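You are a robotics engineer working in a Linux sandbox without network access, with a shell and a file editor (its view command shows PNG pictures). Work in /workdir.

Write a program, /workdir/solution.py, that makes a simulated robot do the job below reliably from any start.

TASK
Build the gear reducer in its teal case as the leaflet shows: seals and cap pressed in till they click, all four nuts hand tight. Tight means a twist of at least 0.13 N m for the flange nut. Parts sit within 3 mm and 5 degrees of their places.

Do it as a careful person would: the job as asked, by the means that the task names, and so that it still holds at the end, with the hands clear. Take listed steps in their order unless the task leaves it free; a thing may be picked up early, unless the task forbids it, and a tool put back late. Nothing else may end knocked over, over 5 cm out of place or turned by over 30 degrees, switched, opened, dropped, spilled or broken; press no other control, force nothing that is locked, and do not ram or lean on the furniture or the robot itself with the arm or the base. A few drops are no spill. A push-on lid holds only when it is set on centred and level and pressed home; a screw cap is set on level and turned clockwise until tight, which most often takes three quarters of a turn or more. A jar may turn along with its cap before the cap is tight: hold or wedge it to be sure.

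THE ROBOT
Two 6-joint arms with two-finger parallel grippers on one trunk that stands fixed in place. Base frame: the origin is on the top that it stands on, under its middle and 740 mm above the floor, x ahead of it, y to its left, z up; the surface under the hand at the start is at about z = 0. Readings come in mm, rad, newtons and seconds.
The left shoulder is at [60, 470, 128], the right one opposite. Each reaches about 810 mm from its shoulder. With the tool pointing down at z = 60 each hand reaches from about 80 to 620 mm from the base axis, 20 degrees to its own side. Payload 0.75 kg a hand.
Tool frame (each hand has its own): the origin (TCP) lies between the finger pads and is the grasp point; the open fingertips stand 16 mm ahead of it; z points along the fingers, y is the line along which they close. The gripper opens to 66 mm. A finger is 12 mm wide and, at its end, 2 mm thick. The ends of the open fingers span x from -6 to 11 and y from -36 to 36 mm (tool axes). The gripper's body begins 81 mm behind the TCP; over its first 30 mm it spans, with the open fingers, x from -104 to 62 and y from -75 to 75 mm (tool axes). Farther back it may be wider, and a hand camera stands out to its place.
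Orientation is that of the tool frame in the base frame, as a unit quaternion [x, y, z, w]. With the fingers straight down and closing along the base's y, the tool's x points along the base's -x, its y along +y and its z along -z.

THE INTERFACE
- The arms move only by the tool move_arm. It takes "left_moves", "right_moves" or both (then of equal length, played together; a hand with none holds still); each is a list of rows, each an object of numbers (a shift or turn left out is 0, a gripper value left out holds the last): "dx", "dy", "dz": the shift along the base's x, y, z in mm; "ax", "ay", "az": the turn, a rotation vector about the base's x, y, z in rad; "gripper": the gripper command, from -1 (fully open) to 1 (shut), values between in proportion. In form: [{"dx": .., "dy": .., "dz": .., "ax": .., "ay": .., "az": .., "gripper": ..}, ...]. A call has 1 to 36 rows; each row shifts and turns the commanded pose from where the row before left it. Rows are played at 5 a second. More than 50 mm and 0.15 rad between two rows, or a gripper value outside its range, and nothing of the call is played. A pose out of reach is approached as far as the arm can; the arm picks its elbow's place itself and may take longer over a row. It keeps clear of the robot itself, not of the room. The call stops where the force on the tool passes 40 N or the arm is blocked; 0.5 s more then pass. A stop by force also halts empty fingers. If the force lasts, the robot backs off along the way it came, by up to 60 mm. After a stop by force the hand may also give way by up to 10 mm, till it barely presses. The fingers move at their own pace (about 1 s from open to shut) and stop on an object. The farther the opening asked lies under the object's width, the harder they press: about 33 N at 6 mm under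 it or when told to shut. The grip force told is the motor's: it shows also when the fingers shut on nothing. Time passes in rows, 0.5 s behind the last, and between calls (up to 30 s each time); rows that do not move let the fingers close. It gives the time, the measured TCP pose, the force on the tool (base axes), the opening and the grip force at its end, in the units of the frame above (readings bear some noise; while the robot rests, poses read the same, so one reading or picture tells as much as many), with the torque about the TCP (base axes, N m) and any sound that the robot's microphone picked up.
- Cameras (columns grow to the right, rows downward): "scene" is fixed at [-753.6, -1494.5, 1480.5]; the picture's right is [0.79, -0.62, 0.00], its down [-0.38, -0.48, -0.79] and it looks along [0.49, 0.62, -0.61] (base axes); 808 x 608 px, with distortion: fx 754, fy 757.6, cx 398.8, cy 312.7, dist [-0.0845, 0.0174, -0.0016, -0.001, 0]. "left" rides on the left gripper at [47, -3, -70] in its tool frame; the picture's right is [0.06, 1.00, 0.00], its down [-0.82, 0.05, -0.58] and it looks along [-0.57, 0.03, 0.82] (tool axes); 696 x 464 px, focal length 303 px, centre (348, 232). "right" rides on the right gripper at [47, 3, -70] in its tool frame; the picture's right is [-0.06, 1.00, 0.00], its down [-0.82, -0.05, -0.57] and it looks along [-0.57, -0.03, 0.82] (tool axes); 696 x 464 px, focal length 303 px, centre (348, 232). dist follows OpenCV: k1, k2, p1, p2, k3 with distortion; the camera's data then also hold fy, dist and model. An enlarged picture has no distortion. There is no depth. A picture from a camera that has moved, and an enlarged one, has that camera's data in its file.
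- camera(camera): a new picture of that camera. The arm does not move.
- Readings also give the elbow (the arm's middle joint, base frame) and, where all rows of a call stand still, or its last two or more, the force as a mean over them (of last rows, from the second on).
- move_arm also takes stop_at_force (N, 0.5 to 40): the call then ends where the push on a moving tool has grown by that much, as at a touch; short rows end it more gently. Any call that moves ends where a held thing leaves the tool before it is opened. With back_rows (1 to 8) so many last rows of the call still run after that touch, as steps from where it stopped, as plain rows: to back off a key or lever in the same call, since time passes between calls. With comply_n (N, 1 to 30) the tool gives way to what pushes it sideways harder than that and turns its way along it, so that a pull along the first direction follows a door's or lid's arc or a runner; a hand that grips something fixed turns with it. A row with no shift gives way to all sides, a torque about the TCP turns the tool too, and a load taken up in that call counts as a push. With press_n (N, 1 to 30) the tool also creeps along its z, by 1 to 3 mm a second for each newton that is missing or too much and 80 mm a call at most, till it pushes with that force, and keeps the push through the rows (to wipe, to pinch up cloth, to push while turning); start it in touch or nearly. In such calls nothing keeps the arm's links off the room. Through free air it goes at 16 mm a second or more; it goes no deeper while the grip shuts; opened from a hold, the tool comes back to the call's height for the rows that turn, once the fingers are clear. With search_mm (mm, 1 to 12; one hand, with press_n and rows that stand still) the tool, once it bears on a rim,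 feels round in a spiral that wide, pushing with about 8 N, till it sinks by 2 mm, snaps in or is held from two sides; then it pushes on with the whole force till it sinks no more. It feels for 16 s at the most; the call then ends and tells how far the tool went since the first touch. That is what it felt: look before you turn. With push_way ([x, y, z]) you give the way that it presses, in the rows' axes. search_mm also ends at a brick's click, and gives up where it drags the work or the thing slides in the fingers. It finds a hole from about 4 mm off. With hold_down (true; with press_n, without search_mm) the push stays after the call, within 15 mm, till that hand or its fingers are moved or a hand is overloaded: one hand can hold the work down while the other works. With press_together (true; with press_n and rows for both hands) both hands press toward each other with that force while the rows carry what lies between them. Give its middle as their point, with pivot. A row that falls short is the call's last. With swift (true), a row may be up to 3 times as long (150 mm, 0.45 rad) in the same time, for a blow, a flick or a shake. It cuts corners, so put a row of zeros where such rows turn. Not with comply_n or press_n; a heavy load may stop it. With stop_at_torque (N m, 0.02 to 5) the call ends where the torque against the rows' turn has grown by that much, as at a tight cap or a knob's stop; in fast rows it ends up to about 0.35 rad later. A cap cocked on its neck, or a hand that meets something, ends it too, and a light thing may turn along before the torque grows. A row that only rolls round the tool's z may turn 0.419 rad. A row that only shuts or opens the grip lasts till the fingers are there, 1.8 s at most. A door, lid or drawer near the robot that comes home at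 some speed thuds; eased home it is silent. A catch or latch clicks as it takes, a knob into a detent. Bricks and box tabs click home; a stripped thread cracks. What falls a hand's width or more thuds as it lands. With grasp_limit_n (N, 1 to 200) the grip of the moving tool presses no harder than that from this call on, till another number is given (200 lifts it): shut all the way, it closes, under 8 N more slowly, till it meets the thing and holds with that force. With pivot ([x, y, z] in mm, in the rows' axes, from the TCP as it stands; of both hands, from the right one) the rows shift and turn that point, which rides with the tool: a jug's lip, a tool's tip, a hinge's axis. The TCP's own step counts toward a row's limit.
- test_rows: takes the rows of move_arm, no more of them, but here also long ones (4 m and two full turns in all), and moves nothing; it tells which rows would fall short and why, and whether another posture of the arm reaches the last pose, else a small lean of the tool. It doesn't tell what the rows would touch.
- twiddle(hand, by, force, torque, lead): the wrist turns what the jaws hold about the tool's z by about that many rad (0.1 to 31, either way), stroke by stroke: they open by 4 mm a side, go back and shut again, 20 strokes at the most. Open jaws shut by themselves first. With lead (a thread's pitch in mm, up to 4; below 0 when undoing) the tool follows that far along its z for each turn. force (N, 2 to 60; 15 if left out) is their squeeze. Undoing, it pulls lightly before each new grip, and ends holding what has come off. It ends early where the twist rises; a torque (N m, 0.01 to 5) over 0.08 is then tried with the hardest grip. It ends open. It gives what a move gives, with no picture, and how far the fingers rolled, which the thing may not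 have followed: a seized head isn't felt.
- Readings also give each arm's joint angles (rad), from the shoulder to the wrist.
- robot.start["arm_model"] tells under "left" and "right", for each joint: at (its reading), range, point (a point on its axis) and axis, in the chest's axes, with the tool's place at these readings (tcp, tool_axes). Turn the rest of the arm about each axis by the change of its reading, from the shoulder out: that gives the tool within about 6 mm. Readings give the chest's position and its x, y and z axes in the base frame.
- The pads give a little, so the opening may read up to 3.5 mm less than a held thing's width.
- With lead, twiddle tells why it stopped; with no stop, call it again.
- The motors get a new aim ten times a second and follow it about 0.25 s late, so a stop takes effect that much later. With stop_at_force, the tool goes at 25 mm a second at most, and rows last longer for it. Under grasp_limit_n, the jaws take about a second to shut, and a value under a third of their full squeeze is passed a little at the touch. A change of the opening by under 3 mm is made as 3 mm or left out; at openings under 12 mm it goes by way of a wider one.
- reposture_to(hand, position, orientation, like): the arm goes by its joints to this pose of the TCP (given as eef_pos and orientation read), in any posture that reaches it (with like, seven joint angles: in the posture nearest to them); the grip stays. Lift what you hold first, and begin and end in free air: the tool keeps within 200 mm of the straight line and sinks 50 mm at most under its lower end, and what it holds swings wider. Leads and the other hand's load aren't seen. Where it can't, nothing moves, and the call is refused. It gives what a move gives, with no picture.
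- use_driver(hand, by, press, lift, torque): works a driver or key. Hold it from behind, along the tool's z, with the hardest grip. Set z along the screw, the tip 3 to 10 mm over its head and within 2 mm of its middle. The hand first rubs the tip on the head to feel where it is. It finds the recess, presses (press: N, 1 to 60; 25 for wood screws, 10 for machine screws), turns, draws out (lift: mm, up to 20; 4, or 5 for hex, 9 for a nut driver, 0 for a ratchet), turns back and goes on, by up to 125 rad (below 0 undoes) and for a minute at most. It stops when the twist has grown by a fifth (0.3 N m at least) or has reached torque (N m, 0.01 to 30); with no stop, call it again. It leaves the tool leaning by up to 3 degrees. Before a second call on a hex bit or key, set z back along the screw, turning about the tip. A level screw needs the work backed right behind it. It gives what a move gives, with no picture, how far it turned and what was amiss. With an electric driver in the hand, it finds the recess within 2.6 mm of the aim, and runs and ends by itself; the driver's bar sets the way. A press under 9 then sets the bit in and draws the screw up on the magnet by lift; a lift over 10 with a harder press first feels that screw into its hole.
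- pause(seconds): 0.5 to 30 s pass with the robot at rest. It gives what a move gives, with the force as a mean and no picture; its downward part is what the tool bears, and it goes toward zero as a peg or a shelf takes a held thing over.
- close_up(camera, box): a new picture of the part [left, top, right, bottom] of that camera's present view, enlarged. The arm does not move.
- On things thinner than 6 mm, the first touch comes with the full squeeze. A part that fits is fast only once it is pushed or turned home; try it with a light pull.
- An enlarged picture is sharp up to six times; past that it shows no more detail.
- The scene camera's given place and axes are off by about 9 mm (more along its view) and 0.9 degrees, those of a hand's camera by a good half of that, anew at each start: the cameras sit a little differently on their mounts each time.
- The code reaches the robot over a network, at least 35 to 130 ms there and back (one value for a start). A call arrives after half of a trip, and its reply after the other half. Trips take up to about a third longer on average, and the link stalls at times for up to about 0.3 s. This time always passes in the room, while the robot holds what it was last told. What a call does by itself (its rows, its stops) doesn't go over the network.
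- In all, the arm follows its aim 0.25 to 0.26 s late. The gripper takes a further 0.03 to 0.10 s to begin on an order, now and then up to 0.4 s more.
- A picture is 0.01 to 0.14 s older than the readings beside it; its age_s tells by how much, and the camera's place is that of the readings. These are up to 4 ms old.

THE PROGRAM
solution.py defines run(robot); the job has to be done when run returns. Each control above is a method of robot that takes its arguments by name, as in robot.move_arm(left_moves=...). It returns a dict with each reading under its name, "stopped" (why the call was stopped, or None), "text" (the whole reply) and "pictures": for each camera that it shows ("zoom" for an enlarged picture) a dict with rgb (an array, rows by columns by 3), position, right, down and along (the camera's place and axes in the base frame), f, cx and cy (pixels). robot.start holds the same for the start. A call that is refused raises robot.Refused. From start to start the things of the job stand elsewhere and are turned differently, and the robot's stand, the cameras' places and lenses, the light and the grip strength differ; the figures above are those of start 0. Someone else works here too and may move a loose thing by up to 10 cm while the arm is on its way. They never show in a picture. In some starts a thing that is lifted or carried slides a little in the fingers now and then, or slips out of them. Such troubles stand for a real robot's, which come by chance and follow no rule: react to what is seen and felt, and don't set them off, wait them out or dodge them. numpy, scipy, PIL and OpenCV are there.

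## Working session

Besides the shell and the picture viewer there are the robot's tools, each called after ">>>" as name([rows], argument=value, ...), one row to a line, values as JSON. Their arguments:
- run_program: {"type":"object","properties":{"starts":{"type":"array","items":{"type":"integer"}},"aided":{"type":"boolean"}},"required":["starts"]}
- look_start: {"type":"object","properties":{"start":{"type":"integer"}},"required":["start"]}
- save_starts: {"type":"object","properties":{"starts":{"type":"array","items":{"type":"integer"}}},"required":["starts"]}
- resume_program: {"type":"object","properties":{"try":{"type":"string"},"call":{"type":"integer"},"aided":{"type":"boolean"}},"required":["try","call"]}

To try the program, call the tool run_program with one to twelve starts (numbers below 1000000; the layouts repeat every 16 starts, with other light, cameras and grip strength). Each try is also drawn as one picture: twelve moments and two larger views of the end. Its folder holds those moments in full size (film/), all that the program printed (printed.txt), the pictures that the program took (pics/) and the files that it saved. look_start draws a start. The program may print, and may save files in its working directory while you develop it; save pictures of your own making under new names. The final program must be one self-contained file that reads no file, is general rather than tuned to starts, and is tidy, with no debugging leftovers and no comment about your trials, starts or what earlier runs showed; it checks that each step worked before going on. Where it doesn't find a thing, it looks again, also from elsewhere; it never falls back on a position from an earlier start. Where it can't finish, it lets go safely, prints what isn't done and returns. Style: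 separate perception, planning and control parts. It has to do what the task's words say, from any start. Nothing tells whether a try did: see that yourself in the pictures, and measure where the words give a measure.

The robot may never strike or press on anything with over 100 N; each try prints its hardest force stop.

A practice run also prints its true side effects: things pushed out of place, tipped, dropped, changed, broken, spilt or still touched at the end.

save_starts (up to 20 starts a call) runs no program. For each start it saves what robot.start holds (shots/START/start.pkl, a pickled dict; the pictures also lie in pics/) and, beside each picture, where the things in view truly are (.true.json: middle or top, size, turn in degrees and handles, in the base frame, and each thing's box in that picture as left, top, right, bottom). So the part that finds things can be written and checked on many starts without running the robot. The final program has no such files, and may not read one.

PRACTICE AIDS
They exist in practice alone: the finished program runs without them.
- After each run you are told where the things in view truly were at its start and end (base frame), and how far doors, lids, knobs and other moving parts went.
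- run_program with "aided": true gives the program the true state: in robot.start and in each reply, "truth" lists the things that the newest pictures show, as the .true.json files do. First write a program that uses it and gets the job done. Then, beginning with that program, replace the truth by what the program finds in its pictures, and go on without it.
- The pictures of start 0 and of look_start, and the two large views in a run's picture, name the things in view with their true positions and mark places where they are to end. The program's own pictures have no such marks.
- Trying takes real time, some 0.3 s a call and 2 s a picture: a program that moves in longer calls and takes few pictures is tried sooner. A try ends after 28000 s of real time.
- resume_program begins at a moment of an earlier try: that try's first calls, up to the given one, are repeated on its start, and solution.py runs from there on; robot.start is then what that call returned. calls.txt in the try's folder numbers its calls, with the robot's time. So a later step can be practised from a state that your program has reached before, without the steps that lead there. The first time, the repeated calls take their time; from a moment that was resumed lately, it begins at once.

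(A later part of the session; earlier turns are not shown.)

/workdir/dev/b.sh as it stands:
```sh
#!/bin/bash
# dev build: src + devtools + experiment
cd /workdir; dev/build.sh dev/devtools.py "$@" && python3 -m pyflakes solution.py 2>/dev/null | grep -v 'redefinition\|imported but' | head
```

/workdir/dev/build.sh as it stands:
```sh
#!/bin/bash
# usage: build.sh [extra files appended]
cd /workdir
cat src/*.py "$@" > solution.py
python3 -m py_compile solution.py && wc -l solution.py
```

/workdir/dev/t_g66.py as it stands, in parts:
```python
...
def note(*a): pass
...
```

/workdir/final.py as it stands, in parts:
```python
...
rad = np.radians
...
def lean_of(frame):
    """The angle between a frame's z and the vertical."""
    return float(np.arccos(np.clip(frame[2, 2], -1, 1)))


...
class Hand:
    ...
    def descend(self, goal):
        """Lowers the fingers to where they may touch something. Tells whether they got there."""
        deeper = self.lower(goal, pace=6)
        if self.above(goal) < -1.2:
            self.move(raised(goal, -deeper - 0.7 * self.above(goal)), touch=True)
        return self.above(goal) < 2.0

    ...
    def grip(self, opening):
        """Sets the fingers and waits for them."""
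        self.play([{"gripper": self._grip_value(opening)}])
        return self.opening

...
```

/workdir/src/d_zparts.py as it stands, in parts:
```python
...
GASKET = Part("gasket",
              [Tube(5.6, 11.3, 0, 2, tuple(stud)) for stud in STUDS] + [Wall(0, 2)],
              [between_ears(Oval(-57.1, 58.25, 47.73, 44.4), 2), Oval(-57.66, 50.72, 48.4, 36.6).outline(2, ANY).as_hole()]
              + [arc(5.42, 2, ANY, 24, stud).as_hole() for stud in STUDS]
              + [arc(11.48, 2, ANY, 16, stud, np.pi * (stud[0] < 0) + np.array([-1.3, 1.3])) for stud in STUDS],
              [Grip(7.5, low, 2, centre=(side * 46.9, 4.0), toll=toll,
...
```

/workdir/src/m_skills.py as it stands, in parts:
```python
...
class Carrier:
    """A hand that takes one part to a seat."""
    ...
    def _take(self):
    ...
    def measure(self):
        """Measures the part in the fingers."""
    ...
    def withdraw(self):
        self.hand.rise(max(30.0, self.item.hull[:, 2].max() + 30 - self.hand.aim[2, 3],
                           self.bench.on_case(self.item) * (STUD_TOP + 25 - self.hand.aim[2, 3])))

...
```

```bash
cd /workdir && cat src/n_job.py; cat /tmp/stop.py; cat dev/devtools.py | head -150
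```

```text
# ======================================================================================
# CONTROL: the leaflet's steps
# ======================================================================================

ATTEMPTS = 10
MESHING = tuple(np.array([0, 0.5, 0.25, -0.25]) * 2 * np.pi / PINION.fold)
KEYING = tuple(rad([0, 0, 3, -3, 6, -6]))
NUT_TRAVEL = 9.0                # how far a nut's thread takes it down


@dataclass
class Step:
    """A part and its seat, which is given in the case's frame."""
    name: str
    part: Part
    seat: Seat
    slack: float                # how far above its seat the part may seem to stand when it is home
    spans: tuple = ()           # the openings at which the fingertips can press on it
    clicks: bool = False

    @property
    def forces(self):
        """How hard the part may be pressed, go after go. A nut gets as many goes."""
        return (35, 35, 35) if self.clicks else (14, 20, 28) if self.spans or self.part is NUT else ()

    def has_entered(self, miss):
        """Whether a part that is so far off its place can be pressed or screwed home from there."""
        if self.part is NUT:
            return length(miss[:2]) < 2.2 and miss[2] < self.seat.entry - 3
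        return length(miss[:2]) < 4 + 10 * length(miss[3:5])

    def is_home(self, miss):
        if self.part is GASKET:
            return length(miss[:2]) < 2.2 and miss[2] < self.slack
        return length(miss[:2]) < 2.2 and miss[2] < self.slack and length(miss[3:5]) < rad(4.2)


def at(y, z, x=0.0):
    return pose([x, y, z])


STEPS = [
    Step("large bearing in the case", LARGE_BEARING, Seat(at(OUTPUT, 17), (6.9,), 3), 2.8, (36,)),
    Step("layshaft's bearing in the case", SMALL_BEARING, Seat(at(LAY, 17), (6.9,), 3), 2.8, (24, 16)),
    Step("pinion's bearing in the case", SMALL_BEARING, Seat(at(INPUT, 17), (6.9,), 3), 2.8, (24, 16)),
    Step("hollow shaft", HOLLOW_SHAFT, Seat(at(OUTPUT, 18), (11,)), 5.5),
    Step("wheel", WHEEL, Seat(at(OUTPUT, 32), (74, 19), keyed=True, hosts=(HOLLOW_SHAFT,), twists=KEYING), 8),
    Step("sleeve", SLEEVE, Seat(at(OUTPUT, 58), (48,), 2), 4),
    Step("layshaft", LAYSHAFT, Seat(at(LAY, 18), (13, 10), twists=MESHING), 4),
    Step("input pinion", PINION, Seat(at(INPUT, 18), (16, 10), twists=MESHING), 4.5),
    Step("gasket", GASKET, Seat(at(0, 67.5), release=37.5, keyed=True, by_eye=True), 25),
    Step("cover", COVER, Seat(at(0, 69.5), (33.5, 5.5), keyed=True, hosts=(LAYSHAFT, PINION, GASKET)), 3),
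    Step("large bearing in the cover", LARGE_BEARING, Seat(at(OUTPUT, 75.5), (30.5,), 12.7, hosts=(COVER,)), 3, (36,)),
    Step("layshaft's bearing in the cover", SMALL_BEARING, Seat(at(LAY, 75.5), (17,), 13.5, hosts=(COVER,)), 2.8, (22,)),
    Step("pinion's bearing in the cover", SMALL_BEARING, Seat(at(INPUT, 75.5), (46.5,), 13.5, hosts=(COVER,)), 2.8, (22,)),
    Step("small seal", SMALL_SEAL, Seat(at(INPUT, 86.5), (35.5,), 3, hosts=(COVER,)), 5.5, (24,), clicks=True),
    Step("cap", CAP, Seat(at(LAY, 86.5), release=3.5, hosts=(COVER,), by_eye=True), 5.5, (16,), clicks=True),
    Step("large seal", LARGE_SEAL, Seat(at(OUTPUT, 87.5), (18.5,), 2, hosts=(COVER,)), 5.5, (35,), clicks=True),
    *(Step(f"nut {number}", NUT, Seat(at(y, 84.8, x), (18.2,), NUT_TRAVEL, hosts=(COVER,)), 2.6)
      for number, (x, y) in enumerate(STUDS, 1)),
]


class Job:
    """Works through the steps, checks each one and mends what went wrong."""

    def __init__(self, robot):
        self.cell, self.bench = Cell(robot), None
        self.todo, self.surveys = list(STEPS), 0
        self.misses = []            # places at which a close look did not find what a survey had shown

    def _take_stock(self, views):
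        take_stock(views, self.bench, [step.part for step in self.todo], [arm.shoulder for arm in self.cell.arms.values()])
        self.surveys += 1
        note("STOCK", [(item.part.name, item.place.round().tolist(), np.round(getattr(item, "why", 0), 2).tolist()) for item in self.bench.loose])

    def look_round(self):
        views = self.cell.look_round()
        robot = [Item(MAST, pose([-10, 0, 0]))] + [Item(PEDESTAL, pose(arm.shoulder * (1, 1, 0))) for arm in self.cell.arms.values()]
        self.bench = Bench(self.cell.case, robot)
        self._take_stock(views)

    def _search(self, step):
        """Looks at the whole bench anew. If a part for the step is short there and stands on its seat, gives that."""
        bench, views = self.bench, self.cell.sweep_again(self.surveys)
        self._take_stock(views)
        doubted = [item for item in bench.loose if item.part is step.part and any(length(item.place - place) < 10 for place in self.misses)]
        bench.loose = [item for item in bench.loose if item not in doubted]
        if sum(item.part is step.part for item in bench.loose) < sum(other.part is step.part for other in self.todo):
            item = Item(step.part, bench.case.pose @ step.seat.pose)
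            if inspect(self.cell, bench, item, step.seat.entry) is not None:
                return item
            self._track_down(step.part, views + self.cell.look_round_case())
        bench.loose += [item for item in doubted if not any(other.part is item.part and length(other.place - item.place) < 20 for other in bench.loose)]
        return None

    def _track_down(self, part, views):
        """Looks for a part that has fallen into or on the case, or else on any other thing."""
        for middle in [carry(self.bench.case.pose, CASE_MIDDLE), *grid((170, 490), (-440, -150, 140, 430), 20)]:
            for stray in find_strays(views, self.bench, part, middle)[:2]:
                seen = inspect(self.cell, self.bench, stray, 0, least=0.66)
                if seen is not None and not self.bench.knows(Item(part, seen)):
                    self.bench.loose.append(Item(part, seen))
                    note("STRAY", (seen[:3, 3] - self.bench.case.place).round(), round(np.degrees(lean_of(seen))))
                    return

    def _seat(self, step):
        """A step's seat in the base frame."""
        frame = self.bench.case.pose @ step.seat.pose
        if step.part is WHEEL:
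            shaft = self.bench.fitted_one(HOLLOW_SHAFT)
            find_key(self.cell, shaft)
            frame[:3, :3] = shaft.pose[:3, :3]
        hosts = tuple(item for item in self.bench.fitted if item.part in step.seat.hosts)
        return replace(step.seat, pose=frame, hosts=hosts)

    def _reach_for(self, part, seat):
        """A hand that stands over a part of this kind and has a way to move it."""
        items = [item for item in self.bench.loose if item.part is part]
        items = [item for item in items if not self.bench.on_table(item)] or items
        for _ in range(3):
            hold = plan_move(self.bench, self.cell.arms, items, seat)
            if hold is None:
                raise Missing(f"no {part.name} is within reach")
            note("PLAN", part.name, hold.item.place, hold.side, hold.grip.toll, np.degrees([*hold.slant, hold.taken, hold.set_down]), round(hold.merit), hold.seat is seat)
            carrier, items = Carrier(self.cell, self.bench, hold), [hold.item]
            try:
                if carrier.approach():
                    break
            except Missing:
                self.misses.append(hold.item.place)
                raise
        return carrier

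    def _move_part(self, carrier):
        """Carries out one move. A part that does not go in is put back."""
        carrier.pick()
        try:
            carrier.insert()
        except Slipped:
            raise
        except Trouble:
            carrier.put_back()
            raise
        carrier.let_go()

    def _fetch(self, step):
        """Brings a step's part to its seat, by way of the table if no hand can do it in one move."""
        seat = self._seat(step)
        for _ in range(3):
            carrier = self._reach_for(step.part, seat)
            try:
                self._move_part(carrier)
            except Slipped as slip:
                self.bench.loose.remove(carrier.item)
                lost_at = carrier.pose
                carrier.leave()
                if length((lost_at - seat.pose)[:2, 3]) > 15:
                    raise Missing(str(slip)) from slip
                return Item(step.part, seat.pose.copy())
            if carrier.seat is seat:
                self.bench.loose.remove(carrier.item)
                return carrier.item
        raise Trouble(f"the {step.part.name} does not get to its place")

    def _secure(self, step, item, clicks):
        """Presses or screws a part home as far as it needs that. Gives whether it is home, and where it was last seen."""
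        pressed, tight, seen = None, False, None
        for force in (*step.forces, None):
            if step.clicks and self.cell.link.clicks > clicks:
                return True, seen
            seen = inspect(self.cell, self.bench, item, step.seat.entry)
            if seen is None:
                break
            miss = difference(seen, item.pose)
            if step.is_home(miss) and (tight if step.part is NUT else not step.clicks or force is None):
                return True, seen
            if force is None or not step.has_entered(miss):
                break
            if step.part is NUT:
                item.pose[:3, :3] = turn(heading(seen[:3, 0]) * Z)
                tight = Fastener(self.cell, self.bench, item, float(np.clip(miss[2], 0, NUT_TRAVEL))).run()
            else:
                pressed = press(self.cell, self.bench, item, step.spans, force, pressed)
        return False, seen

    def do(self, step):
        """Goes at a step until its part is seen to be home."""
        bench, clicks = self.bench, self.cell.link.clicks
        placed, lost = None, False
        for _ in range(ATTEMPTS):
            try:
                if placed is None:
                    placed, lost = self._search(step) if lost else None, False
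                    placed = placed or self._fetch(step)
                    bench.fitted.append(placed)
                home, seen = self._secure(step, placed, clicks)
                if home:
                    return
                bench.fitted.remove(placed)
                placed = None
                if seen is None:
                    raise Missing(f"the {step.part.name} is not in its place")
                bench.loose.append(Item(step.part, seen))
            except Trouble as trouble:
                print(f"{step.name}: {trouble}")
                note("TROUBLE", repr(trouble))
                lost |= isinstance(trouble, Missing)
        raise Hopeless(f"the {step.part.name} could not be fitted")

    def build(self):
        if self.bench is None:
            self.look_round()
        while self.todo:
            note(begin(self))
            self.do(self.todo[0])
            del self.todo[0]

    def stand_clear(self):
        for hand in (self.cell.active, *self.cell.hands.values()):
            try:
                self.cell.park(hand)
            except Trouble as trouble:
                print(trouble)


def run(robot):
    job = Job(robot)
    try:
        job.build()
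    except (Trouble, Hopeless) as reason:
        print(f"Stopped: {reason}. Not done: {', '.join(step.name for step in job.todo)}.")
    else:
        print("The gear reducer is built.")
    job.stand_clear()
STOP = 'large bearing in the cover'

# ---- development only
import pickle, time, sys, traceback, os
np.set_printoptions(precision=2, suppress=True, linewidth=200)
DEV = dict(pics=0, tag='', cell=None, calls=0, t0=time.time(), T={})
PARTS = {v.name: v for v in list(globals().values()) if isinstance(v, Part)}
NAMES={'small ball bearing':SMALL_BEARING,'large ball bearing':LARGE_BEARING,'small oil seal':SMALL_SEAL,'large oil seal':LARGE_SEAL,'blind cap':CAP,'spacer sleeve':SLEEVE,'hollow output shaft':HOLLOW_SHAFT,'input pinion shaft':PINION,'layshaft gear':LAYSHAFT,'bronze output wheel':WHEEL,'green gasket':GASKET,'gear case cover':COVER,'flange nut':NUT}
def note(*words):
    if words == (None,): return
    cell = DEV['cell']
    with open('notes.txt', 'a') as f:
        print('%4.0f %4.0f c%d p%d' % (time.time() - DEV['t0'], cell.link.readings['clock'] if cell else 0, DEV['calls'], DEV['pics']), *words, file=f)
def deg(d): return np.r_[d[:3], np.degrees(d[3:])]
def thin(view):
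    return dict(jpg=cv2.imencode('.jpg', view.rgb, [1, 97, cv2.IMWRITE_JPEG_SAMPLING_FACTOR, cv2.IMWRITE_JPEG_SAMPLING_FACTOR_444])[1], f=view.f, centre=view.centre, read=view.read, pose=view.pose, side=view.side, tool_read=view.tool_read, tool=view.tool, opening=view.opening)
_look, _init, _fit_shape = Hand._view, Cell.__init__, fit_shape
def look(self, *a, **k):
    view = _look(self, *a, **k); view.number = DEV['pics']
    with open('views.pkl', 'ab') as f:
        pickle.dump(dict(thin(view), wide=view.rgb.shape[1] > 1000, n=DEV['pics'], tag=DEV['tag'], case=self.calibration.case(), state=self.calibration.state, truth=DEV.get('truth')), f)
    return view
def fit_shape(views, shape, *a, **k):
    fit = _fit_shape(views, shape, *a, **k)
    for view in views if isinstance(views, list) else [views]:
        if hasattr(view, 'number'):
            with open('fits.pkl', 'ab') as f:
                pickle.dump((view.number, getattr(shape, 'name', 'case'), fit.matched, fit.share, fit.pose, view.project(seen_outline(view, shape, fit.pose).points).astype(np.float32)), f)
    return fit
_move = Link.move
def call(self, **k):
    stopped = _move(self, **k); r = self.readings; DEV['calls'] += 1
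    with open('replies.txt', 'a') as f:
        print('#%d' % DEV['calls'], {a: (len(b) if 'moves' in a else b) for a, b in k.items()}, '\n', '\n'.join(l for l in r['text'].split('\n') if not l.startswith('truth')), file=f)
    extra = [l for l in r['text'].split('\n') if l.strip() and not l.startswith(('clock', 'left_', 'right_', 'chest', 'left joints', 'right joints', 'truth', 'stops so far', 'stopped in'))]
    if extra or stopped: note('  >>', stopped, ' | '.join(extra)[:400])
    DEV['now'] = r.get('truth')
    return stopped
def picture(self, camera, box=None):
    reply = self.robot.camera(camera=camera) if box is None else self.robot.close_up(camera=camera, box=box)
    DEV['calls'] += 1; DEV['pics'] += 1; DEV['now'] = DEV['truth'] = reply.get('truth')
    for t in DEV['truth'] or []: DEV['T'][(t['name'], tuple(t['centre']))] = t
    return reply["pictures"][camera if box is None else "zoom"]
def init(self, robot):
    _init(self, robot); DEV['cell'] = self
Hand._view, Link.move, Link.picture, Cell.__init__ = look, call, picture, init
def tell(part=None, within=110):
    near = DEV['cell'].case[:3, 3]
    if not DEV.get('now'): return
    note('TRUTH', '; '.join('%s %s t%s y%s z%s' % (t['name'], (np.array(t['centre'][:2]) - near[:2]).round(), t['tilt'], t['yaw'], t['foot_top_z']) for t in DEV['now'] or [] if (part is None or NAMES.get(t['name']) is part) and length(np.array(t['centre'][:2]) - near[:2]) < within))
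class Saver(pickle.Pickler):
    def persistent_id(self, o):
        if isinstance(o, Part): return ('part', o.name)
        if isinstance(o, Link): return ('link',)
        if isinstance(o, Step): return ('step', [s.name for s in STEPS].index(o.name))
        if isinstance(o, Grip): return next(('grip', p.name, i) for p in PARTS.values() for i, g in enumerate([*p.grips, *p.side_grips]) if g is o)
class Loader(pickle.Unpickler):
    def persistent_load(self, k): return self.link if k[0] == 'link' else STEPS[k[1]] if k[0] == 'step' else PARTS[k[1]] if k[0] == 'part' else [*PARTS[k[1]].grips, *PARTS[k[1]].side_grips][k[2]]
    def find_class(self, m, n): return globals()[n] if n in globals() and not m.startswith('numpy') else super().find_class(m, n)
def checkpoint(state, name=''):
    import types; m = types.ModuleType(__name__); m.__dict__.update(globals()); sys.modules[__name__] = m
    with open('ck_%d.pkl' % DEV['calls'], 'wb') as f: Saver(f).dump((state, DEV['cell'], DEV['calls'], DEV['pics'], DEV['cell'].link.readings['clock']))
    note('CHECKPOINT', name, DEV['calls'])
def restore(robot):
    if robot.start['clock'] < 0.5: return None
    options = []
    for path in open('/workdir/dev/resume.txt').read().split():
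        with open(path, 'rb') as f:
            loader = Loader(f); loader.link = Link(robot); options.append(loader.load())
    state, DEV['cell'], DEV['calls'], DEV['pics'], clock = min(options, key=lambda o: abs(o[4] - robot.start['clock']))
    for h in DEV['cell'].hands.values(): h.__dict__.setdefault('sag', np.zeros(6))
    state.__dict__.setdefault('misses', [])
    note('RESUMED', clock, robot.start['clock']); return state
def begin(job):
    DEV['tag'] = job.todo[0].name; checkpoint(job, job.todo[0].name)
    if job.todo[0].name == STOP: raise Hopeless('dev stop')
STOP = None
def run(robot):
    job = restore(robot)
    if job is None: DEV['tag'] = 'round'; job = Job(robot)
    try: job.build()
    except (Trouble, Hopeless) as reason:
        note('GAVE UP', repr(reason)); print('Stopped:', reason, job.todo[0].name)
    except Exception:
        note('CRASH', traceback.format_exc()); print('crash', job.todo[0].name)
    else: note('BUILT'); print('built')
    pickle.dump((job.cell.calibration.state, job.cell.calibration.covariance, job.cell.calibration.rough_case), open('cal.pkl', 'wb'))
    job.stand_clear()
```

```bash
cd /workdir && cat > /tmp/stop.py <<'E'
STOP = 'cover'
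def pick(self):
    self._take()
    for k in range(3 if self.part is GASKET and not self.astray else 0):
        self.measure()
        note("LEAN", np.degrees(lean_of(self.grasp @ self.in_hand)))
        if k and lean_of(self.grasp @ self.in_hand) < rad(1.8):
            return
        note("SAGS")
        self.hand.descend(self.at_part)
        self.hand.grip(self.grip.width + 2 * self.grip.ease)
        self.holding = False
        self.withdraw()
        self._take()
Carrier.pick = pick
E
dev/b.sh /tmp/stop.py; grep -n CHECKPOINT runs/065_start1047/notes.txt | head -12
```

```text
3120 solution.py
20: 264   76 c80 p44 CHECKPOINT large bearing in the case 80
41: 329  144 c112 p54 CHECKPOINT layshaft's bearing in the case 112
59: 361  177 c139 p63 CHECKPOINT pinion's bearing in the case 139
85: 425  225 c172 p74 CHECKPOINT hollow shaft 172
104: 451  258 c203 p83 CHECKPOINT wheel 203
130: 540  342 c256 p96 CHECKPOINT sleeve 256
160: 706  430 c311 p110 CHECKPOINT layshaft 311
185: 758  475 c348 p120 CHECKPOINT input pinion 348
210: 812  529 c390 p130 CHECKPOINT gasket 390
221: 835  562 c412 p136 CHECKPOINT cover 412
241: 876  598 c441 p145 CHECKPOINT large bearing in the cover 441
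266: 953  650 c485 p157 CHECKPOINT layshaft's bearing in the cover 485
```

>>> resume_program(try="065_start1047", call=390)

```text
start 1047: the program ran to its end; ended at 630 s after 86 calls; force stops 0; side effects: none; picture: runs/068_start1047/film.png
truly, at the start (base frame, mm): small ball bearing middle [285.0, -423.0, 6.0], turned 26.0 degrees; small ball bearing middle [65.0, -294.0, 6.0], turned -18.0 degrees; large ball bearing middle [339.0, -259.0, 6.0], turned 11.0 degrees; small ball bearing middle [406.0, -205.0, 6.0], turned -97.0 degrees; small ball bearing middle [82.0, -151.0, 6.0], turned 148.0 degrees; large ball bearing middle [232.0, -156.0, 6.0], turned 159.0 degrees; hollow output shaft middle [280.0, -55.0, 44.0], turned 128.0 degrees; input pinion shaft middle [341.0, -349.0, 52.0], turned 108.0 degrees; layshaft gear middle [434.0, -327.0, 34.0], turned -142.0 degrees; bronze output wheel middle [306.0, 166.0, 13.0], turned -85.0 degrees; spacer sleeve middle [519.0, 57.0, 8.0], turned 85.0 degrees; green gasket middle [305.0, 344.0, 11.0], turned -90.0 degrees; gear case cover middle [475.0, 251.0, 12.0], turned -90.0 degrees; small oil seal middle [259.0, -279.0, 4.0], turned -72.0 degrees; large oil seal middle [559.0, -457.0, 4.0], turned -83.0 degrees; flange nut middle [149.0, -221.0, 6.0], turned 123.0 degrees
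truly, at the end (base frame, mm): small ball bearing middle [410.0, 36.0, 23.0], turned 50.0 degrees; small ball bearing middle [65.0, -294.0, 6.0], turned -18.0 degrees; small ball bearing middle [406.0, -205.0, 6.0], turned -97.0 degrees; large ball bearing middle [232.0, -156.0, 6.0], turned 159.0 degrees; hollow output shaft middle [411.0, -70.0, 62.0], turned 118.0 degrees; input pinion shaft middle [410.0, 36.0, 70.0], turned 156.0 degrees; layshaft gear middle [410.0, -12.0, 52.0], turned -95.0 degrees; bronze output wheel middle [410.0, -70.0, 45.0], turned 117.0 degrees; spacer sleeve middle [410.0, -70.0, 66.0], turned 163.0 degrees; green gasket middle [410.0, -24.0, 69.0], turned -90.0 degrees; gear case cover middle [475.0, 251.0, 12.0], turned -90.0 degrees; small oil seal middle [259.0, -279.0, 4.0], turned -72.0 degrees; blind cap middle [274.0, -349.0, 4.0], turned 28.0 degrees; large oil seal middle [559.0, -457.0, 4.0], turned -83.0 degrees; flange nut middle [149.0, -221.0, 6.0], turned 123.0 degrees; flange nut middle [246.0, 60.0, 6.0], turned 119.0 degrees
Stopped: dev stop cover
```

```bash
cd /workdir; cat runs/068_start1047/notes.txt | cut -c1-220
```

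```text
   0  530 c390 p130 RESUMED 529.3 529.5
   0  530 c390 p130 CHECKPOINT gasket 390
   0  530 c390 p130 PLAN gasket [303.93 356.04  10.29] left 0 [  8.     0.   -97.25 -97.25] 23 True
   6  538 c394 p131 sight gasket 0.9 [-0.13  0.81 -1.28 -0.22 -0.14  0.01]
   8  540 c397 p132 sight gasket 0.95 [ 0.11 -0.09 -0.11 -0.   -0.02  0.03]
  11  544 c400 p132 at grasp [-0.01  0.04 -0.14 -0.1  -0.05 -0.06]
  14  546 c402 p132 pinch 0.3 7.5 0.7
  16  548 c404 p132 pinch 0.3 7.5 1.3
  18  550 c406 p132 pinch 0.3 7.5 1.7
  18  550 c406 p132 gripped 7.5 7.5
  20  552 c408 p133 in hand 0.75 107 [ 0.36 -0.19 -0.08 -0.57 -0.21 -0.23] [-0.18 -0.19 -1.05 -0.66 -0.11 -0.13]
  20  552 c408 p133 LEAN 0.6497892971701233
  20  552 c408 p133 SAGS
  28  560 c414 p134 sight gasket 0.95 [-1.65 -0.92 -0.07 -0.04  0.01  0.21]
  31  564 c417 p134 at grasp [-0.67  0.08  0.13  0.25 -0.06 -0.02]
  32  566 c419 p134 pinch 0.3 7.5 1.0
  34  568 c421 p134 pinch 0.3 7.5 1.5
  35  570 c423 p134 pinch 0.3 8.7 0.1
  37  572 c425 p134 pinch 0.3 7.5 0.6
  39  574 c427 p134 pinch 0.3 7.5 0.5
  40  576 c429 p134 pinch 0.3 7.5 1.4
  41  578 c431 p134 pinch 0.3 8.7 0.1
  43  579 c433 p134 pinch 0.3 7.5 0.3
  45  581 c435 p134 pinch 0.3 7.5 0.9
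  47  583 c437 p134 pinch 0.3 7.5 2.2
  47  583 c437 p134 gripped 7.5 7.5
  50  585 c439 p135 in hand 0.72 94 [ 0.78 -0.06  0.36 -0.51  0.01 -0.63] [-0.85 -0.07 -2.54 -0.94 -0.22 -0.13]
  50  585 c439 p135 LEAN 0.9377275635126617
  51  585 c440 p136 in hand 0.68 89 [ 0.02  0.01 -0.13 -0.08 -0.    0.04] [-0.83 -0.05 -2.67 -1.02 -0.22 -0.09]
  59  592 c442 p137 in hand 0.69 96 [ 0.43 -0.3   0.42  0.86  0.04 -0.13] [-0.4  -0.35 -2.26 -0.16 -0.18 -0.23]
  60  592 c443 p138 case seen 0.49 394 [-0.46  0.5   0.41 -0.11 -0.1   0.16]
  62  594 c444 p138    go 53.5 [0. 0.] [ 1.24 -0.32 51.    0.23  0.38  0.03] [ 4.4 -7.5  1.7]
  63  594 c445 p139 in hand 0.77 102 [-0.3   0.01 -0.07 -0.13 -0.    0.03] [-0.7  -0.34 -2.33 -0.29 -0.18 -0.19]
  64  594 c446 p140 case seen 0.45 348 [-0.6   0.53 -0.86  0.08  0.08  0.03]
  66  596 c447 p140    go 46.5 [0. 0.] [-0.61  0.82 48.88  0.45  0.26 -0.03] [ 4.6 -5.9  1.6]
  67  597 c448 p140    go 44.7 [0. 0.] [-0.17 -0.26 47.9   0.18  0.03 -0.18] [ 3.6 -5.5  0.7]
  68  598 c449 p140    go 40.2 [0. 0.] [-0.57  0.18 40.64  0.36  0.19 -0.02] [ 4.4 -6.5  1.3]
  69  598 c450 p141 in hand 0.77 111 [0.08 0.05 0.55 0.01 0.09 0.11] [-0.62 -0.29 -1.78 -0.28 -0.09 -0.08]
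  69  598 c450 p141 centre 0 0.8265043636959523 40.087574321180384
  71  600 c451 p141    go 49.1 [0. 0.] [-0.63  0.5  46.19  0.29  0.19  0.02] [ 0.6 -0.2 -2.3]
  73  601 c452 p141    go 44.1 [0. 0.] [-0.19 -0.17 45.61  0.11  0.07  0.36] [ 1.8 -3.1 -0.3]
  74  603 c453 p141    go 39.6 [0. 0.] [-0.63 -0.68 45.07  0.04  0.12 -0.13] [ 3.  -5.8  1.1]
  75  603 c454 p142 in hand 0.76 103 [-0.08 -0.19 -0.43 -0.08 -0.07 -0.1 ] [-0.7  -0.48 -2.21 -0.36 -0.16 -0.19]
  75  603 c454 p142 centre 1 1.0893437698456427 45.50979056563099
  77  605 c455 p142    go 49.5 [0. 0.] [-0.53 -0.9  55.98 -0.39 -0.08 -0.26] [-0.1 -0.5 -1.4]
  79  606 c456 p142    go 44.5 [0. 0.] [-0.33  0.44 40.47  0.13  0.21 -0.03] [ 4.  -6.7  0.2]
  80  606 c457 p143 in hand 0.77 111 [0.52 0.05 0.23 0.04 0.06 0.04] [-0.18 -0.43 -1.98 -0.32 -0.1  -0.15]
  80  606 c457 p143 centre 2 1.0397259763524818 40.17363784816273
  81  608 c458 p143    go 49.3 [0. 0.] [ 0.29 -1.35 55.48 -0.36 -0.53 -0.18] [-1.2  3.2 -1.7]
  83  610 c459 p143    go 44.3 [0. 0.] [-1.59  0.32 41.8   0.02  0.11  0.1 ] [ 2.9 -5.8  1.5]
  84  611 c460 p143    go 39.8 [0. 0.] [-1.09  0.45 42.01  0.01  0.1   0.01] [ 1.1 -1.7 -0.2]
  85  611 c461 p144 in hand 0.76 110 [-0.29  0.09  0.28  0.04  0.13 -0.07] [-0.47 -0.34 -1.7  -0.28  0.03 -0.21]
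  85  611 c461 p144 centre 3 1.1658095332987295 41.7693655878487
  87  612 c462 p144    go 49.1 [0. 0.] [ 0.49  0.03 48.1  -0.18  0.03  0.41] [-1.2  1.2 -1.9]
  88  614 c463 p144    go 44.1 [0. 0.] [ 0.04  0.54 43.52 -0.08  0.22 -0.09] [ 3.  -5.3  0.8]
  90  615 c464 p144    go 39.6 [0. 0.] [ 0.89  0.42 42.22 -0.18 -0.01 -0.07] [ 4.2 -5.1  2. ]
  91  615 c465 p145 in hand 0.73 99 [-0.09  0.   -0.56 -0.01  0.    0.01] [-0.56 -0.34 -2.26 -0.29  0.03 -0.2 ]
  91  615 c465 p145 centre 4 1.1151880959787461 42.787415016242335
  93  617 c466 p145    go 49.6 [0. 0.] [ 0.54 -0.92 55.81 -0.38 -0.5  -0.13] [-2.   2.7 -1.7]
  94  619 c467 p145    go 44.6 [0. 0.] [ 0.58  0.93 43.51  0.07  0.04 -0.01] [ 3.2 -4.7  2.3]
  96  620 c468 p145    go 40.1 [0. 0.] [-0.12  0.98 37.53  0.15  0.12  0.06] [ 3.4 -4.3  0.6]
  97  620 c469 p146 in hand 0.77 109 [-0.08 -0.19  0.34  0.11 -0.2  -0.  ] [-0.65 -0.52 -1.92 -0.18 -0.17 -0.2 ]
  97  620 c469 p146 centre 5 1.005201869092756 37.208404896191794
 102  627 c474 p147 case seen 0.61 472 [-0.33 -0.02 -0.46 -0.19  0.08  0.18]
 103  627 c475 p148 INSPECT gasket 0.76 185 [-0.02 -0.39  0.33 -0.34  0.05 -0.33]
 103  627 c475 p148 CHECKPOINT cover 475
 103  627 c475 p148 GAVE UP Hopeless('dev stop')
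```

```bash
cd /workdir && python dev/final.py && cp final.py solution.py && wc -l solution.py && python3 -m pyflakes solution.py | head; nproc; for d in runs/067_*; do echo $d $(stat -c %y $(ls -tr $d/pics/*.png | head -1) | cut -c12-19) $(stat -c %y $(ls -tr $d/pics/*.png | tail -1) | cut -c12-19) $(stat -c %y $d/film.png | cut -c12-19) $(wc -l < $d/calls.txt); done; for d in runs/065_*; do echo $d $(tail -1 $d/notes.txt | cut -c1-40); done
```

```text
attrs never read set()
undefined set()
2986 lines; longest 152
2985 solution.py
2
runs/067_start1056 00:00:00 00:00:00 00:00:00 1331
runs/067_start1057 00:00:00 00:00:00 00:00:00 1290
runs/067_start1058 00:00:00 00:00:00 00:00:00 1226
runs/067_start1059 00:00:00 00:00:00 00:00:00 1302
runs/067_start1060 00:00:00 00:00:00 00:00:00 1455
runs/067_start1061 00:00:00 00:00:00 00:00:00 1231
runs/067_start1062 00:00:00 00:00:00 00:00:00 645
runs/067_start1063 00:00:00 00:00:00 00:00:00 1226
runs/067_start1064 00:00:00 00:00:00 00:00:00 1329
runs/067_start1065 00:00:00 00:00:00 00:00:00 1572
runs/067_start1066 00:00:00 00:00:00 00:00:00 1179
runs/067_start1067 00:00:00 00:00:00 00:00:00 1083
runs/065_start1040 3639 2220 c1419 p321 BUILT
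runs/065_start1041 3335 2330 c1391 p326 BUILT
runs/065_start1042 3067 2032 c1210 p272 BUILT
runs/065_start1043 3196 2129 c1336 p316 BUILT
runs/065_start1044 3291 2166 c1356 p270 BUILT
runs/065_start1045 3180 2102 c1257 p279 BUILT
runs/065_start1046 2908 1911 c1126 p267 BUILT
runs/065_start1047 4608 2296 c1393 p262 BUILT
runs/065_start1048 3270 2120 c1267 p283 BUILT
runs/065_start1049 3146 2124 c1268 p317 BUILT
runs/065_start1051 3372 1916 c1055 p546 GAVE UP Hopeless('t
runs/065_start1055 3087 2216 c1332 p309 BUILT
python3.13: No module named pyflakes
```

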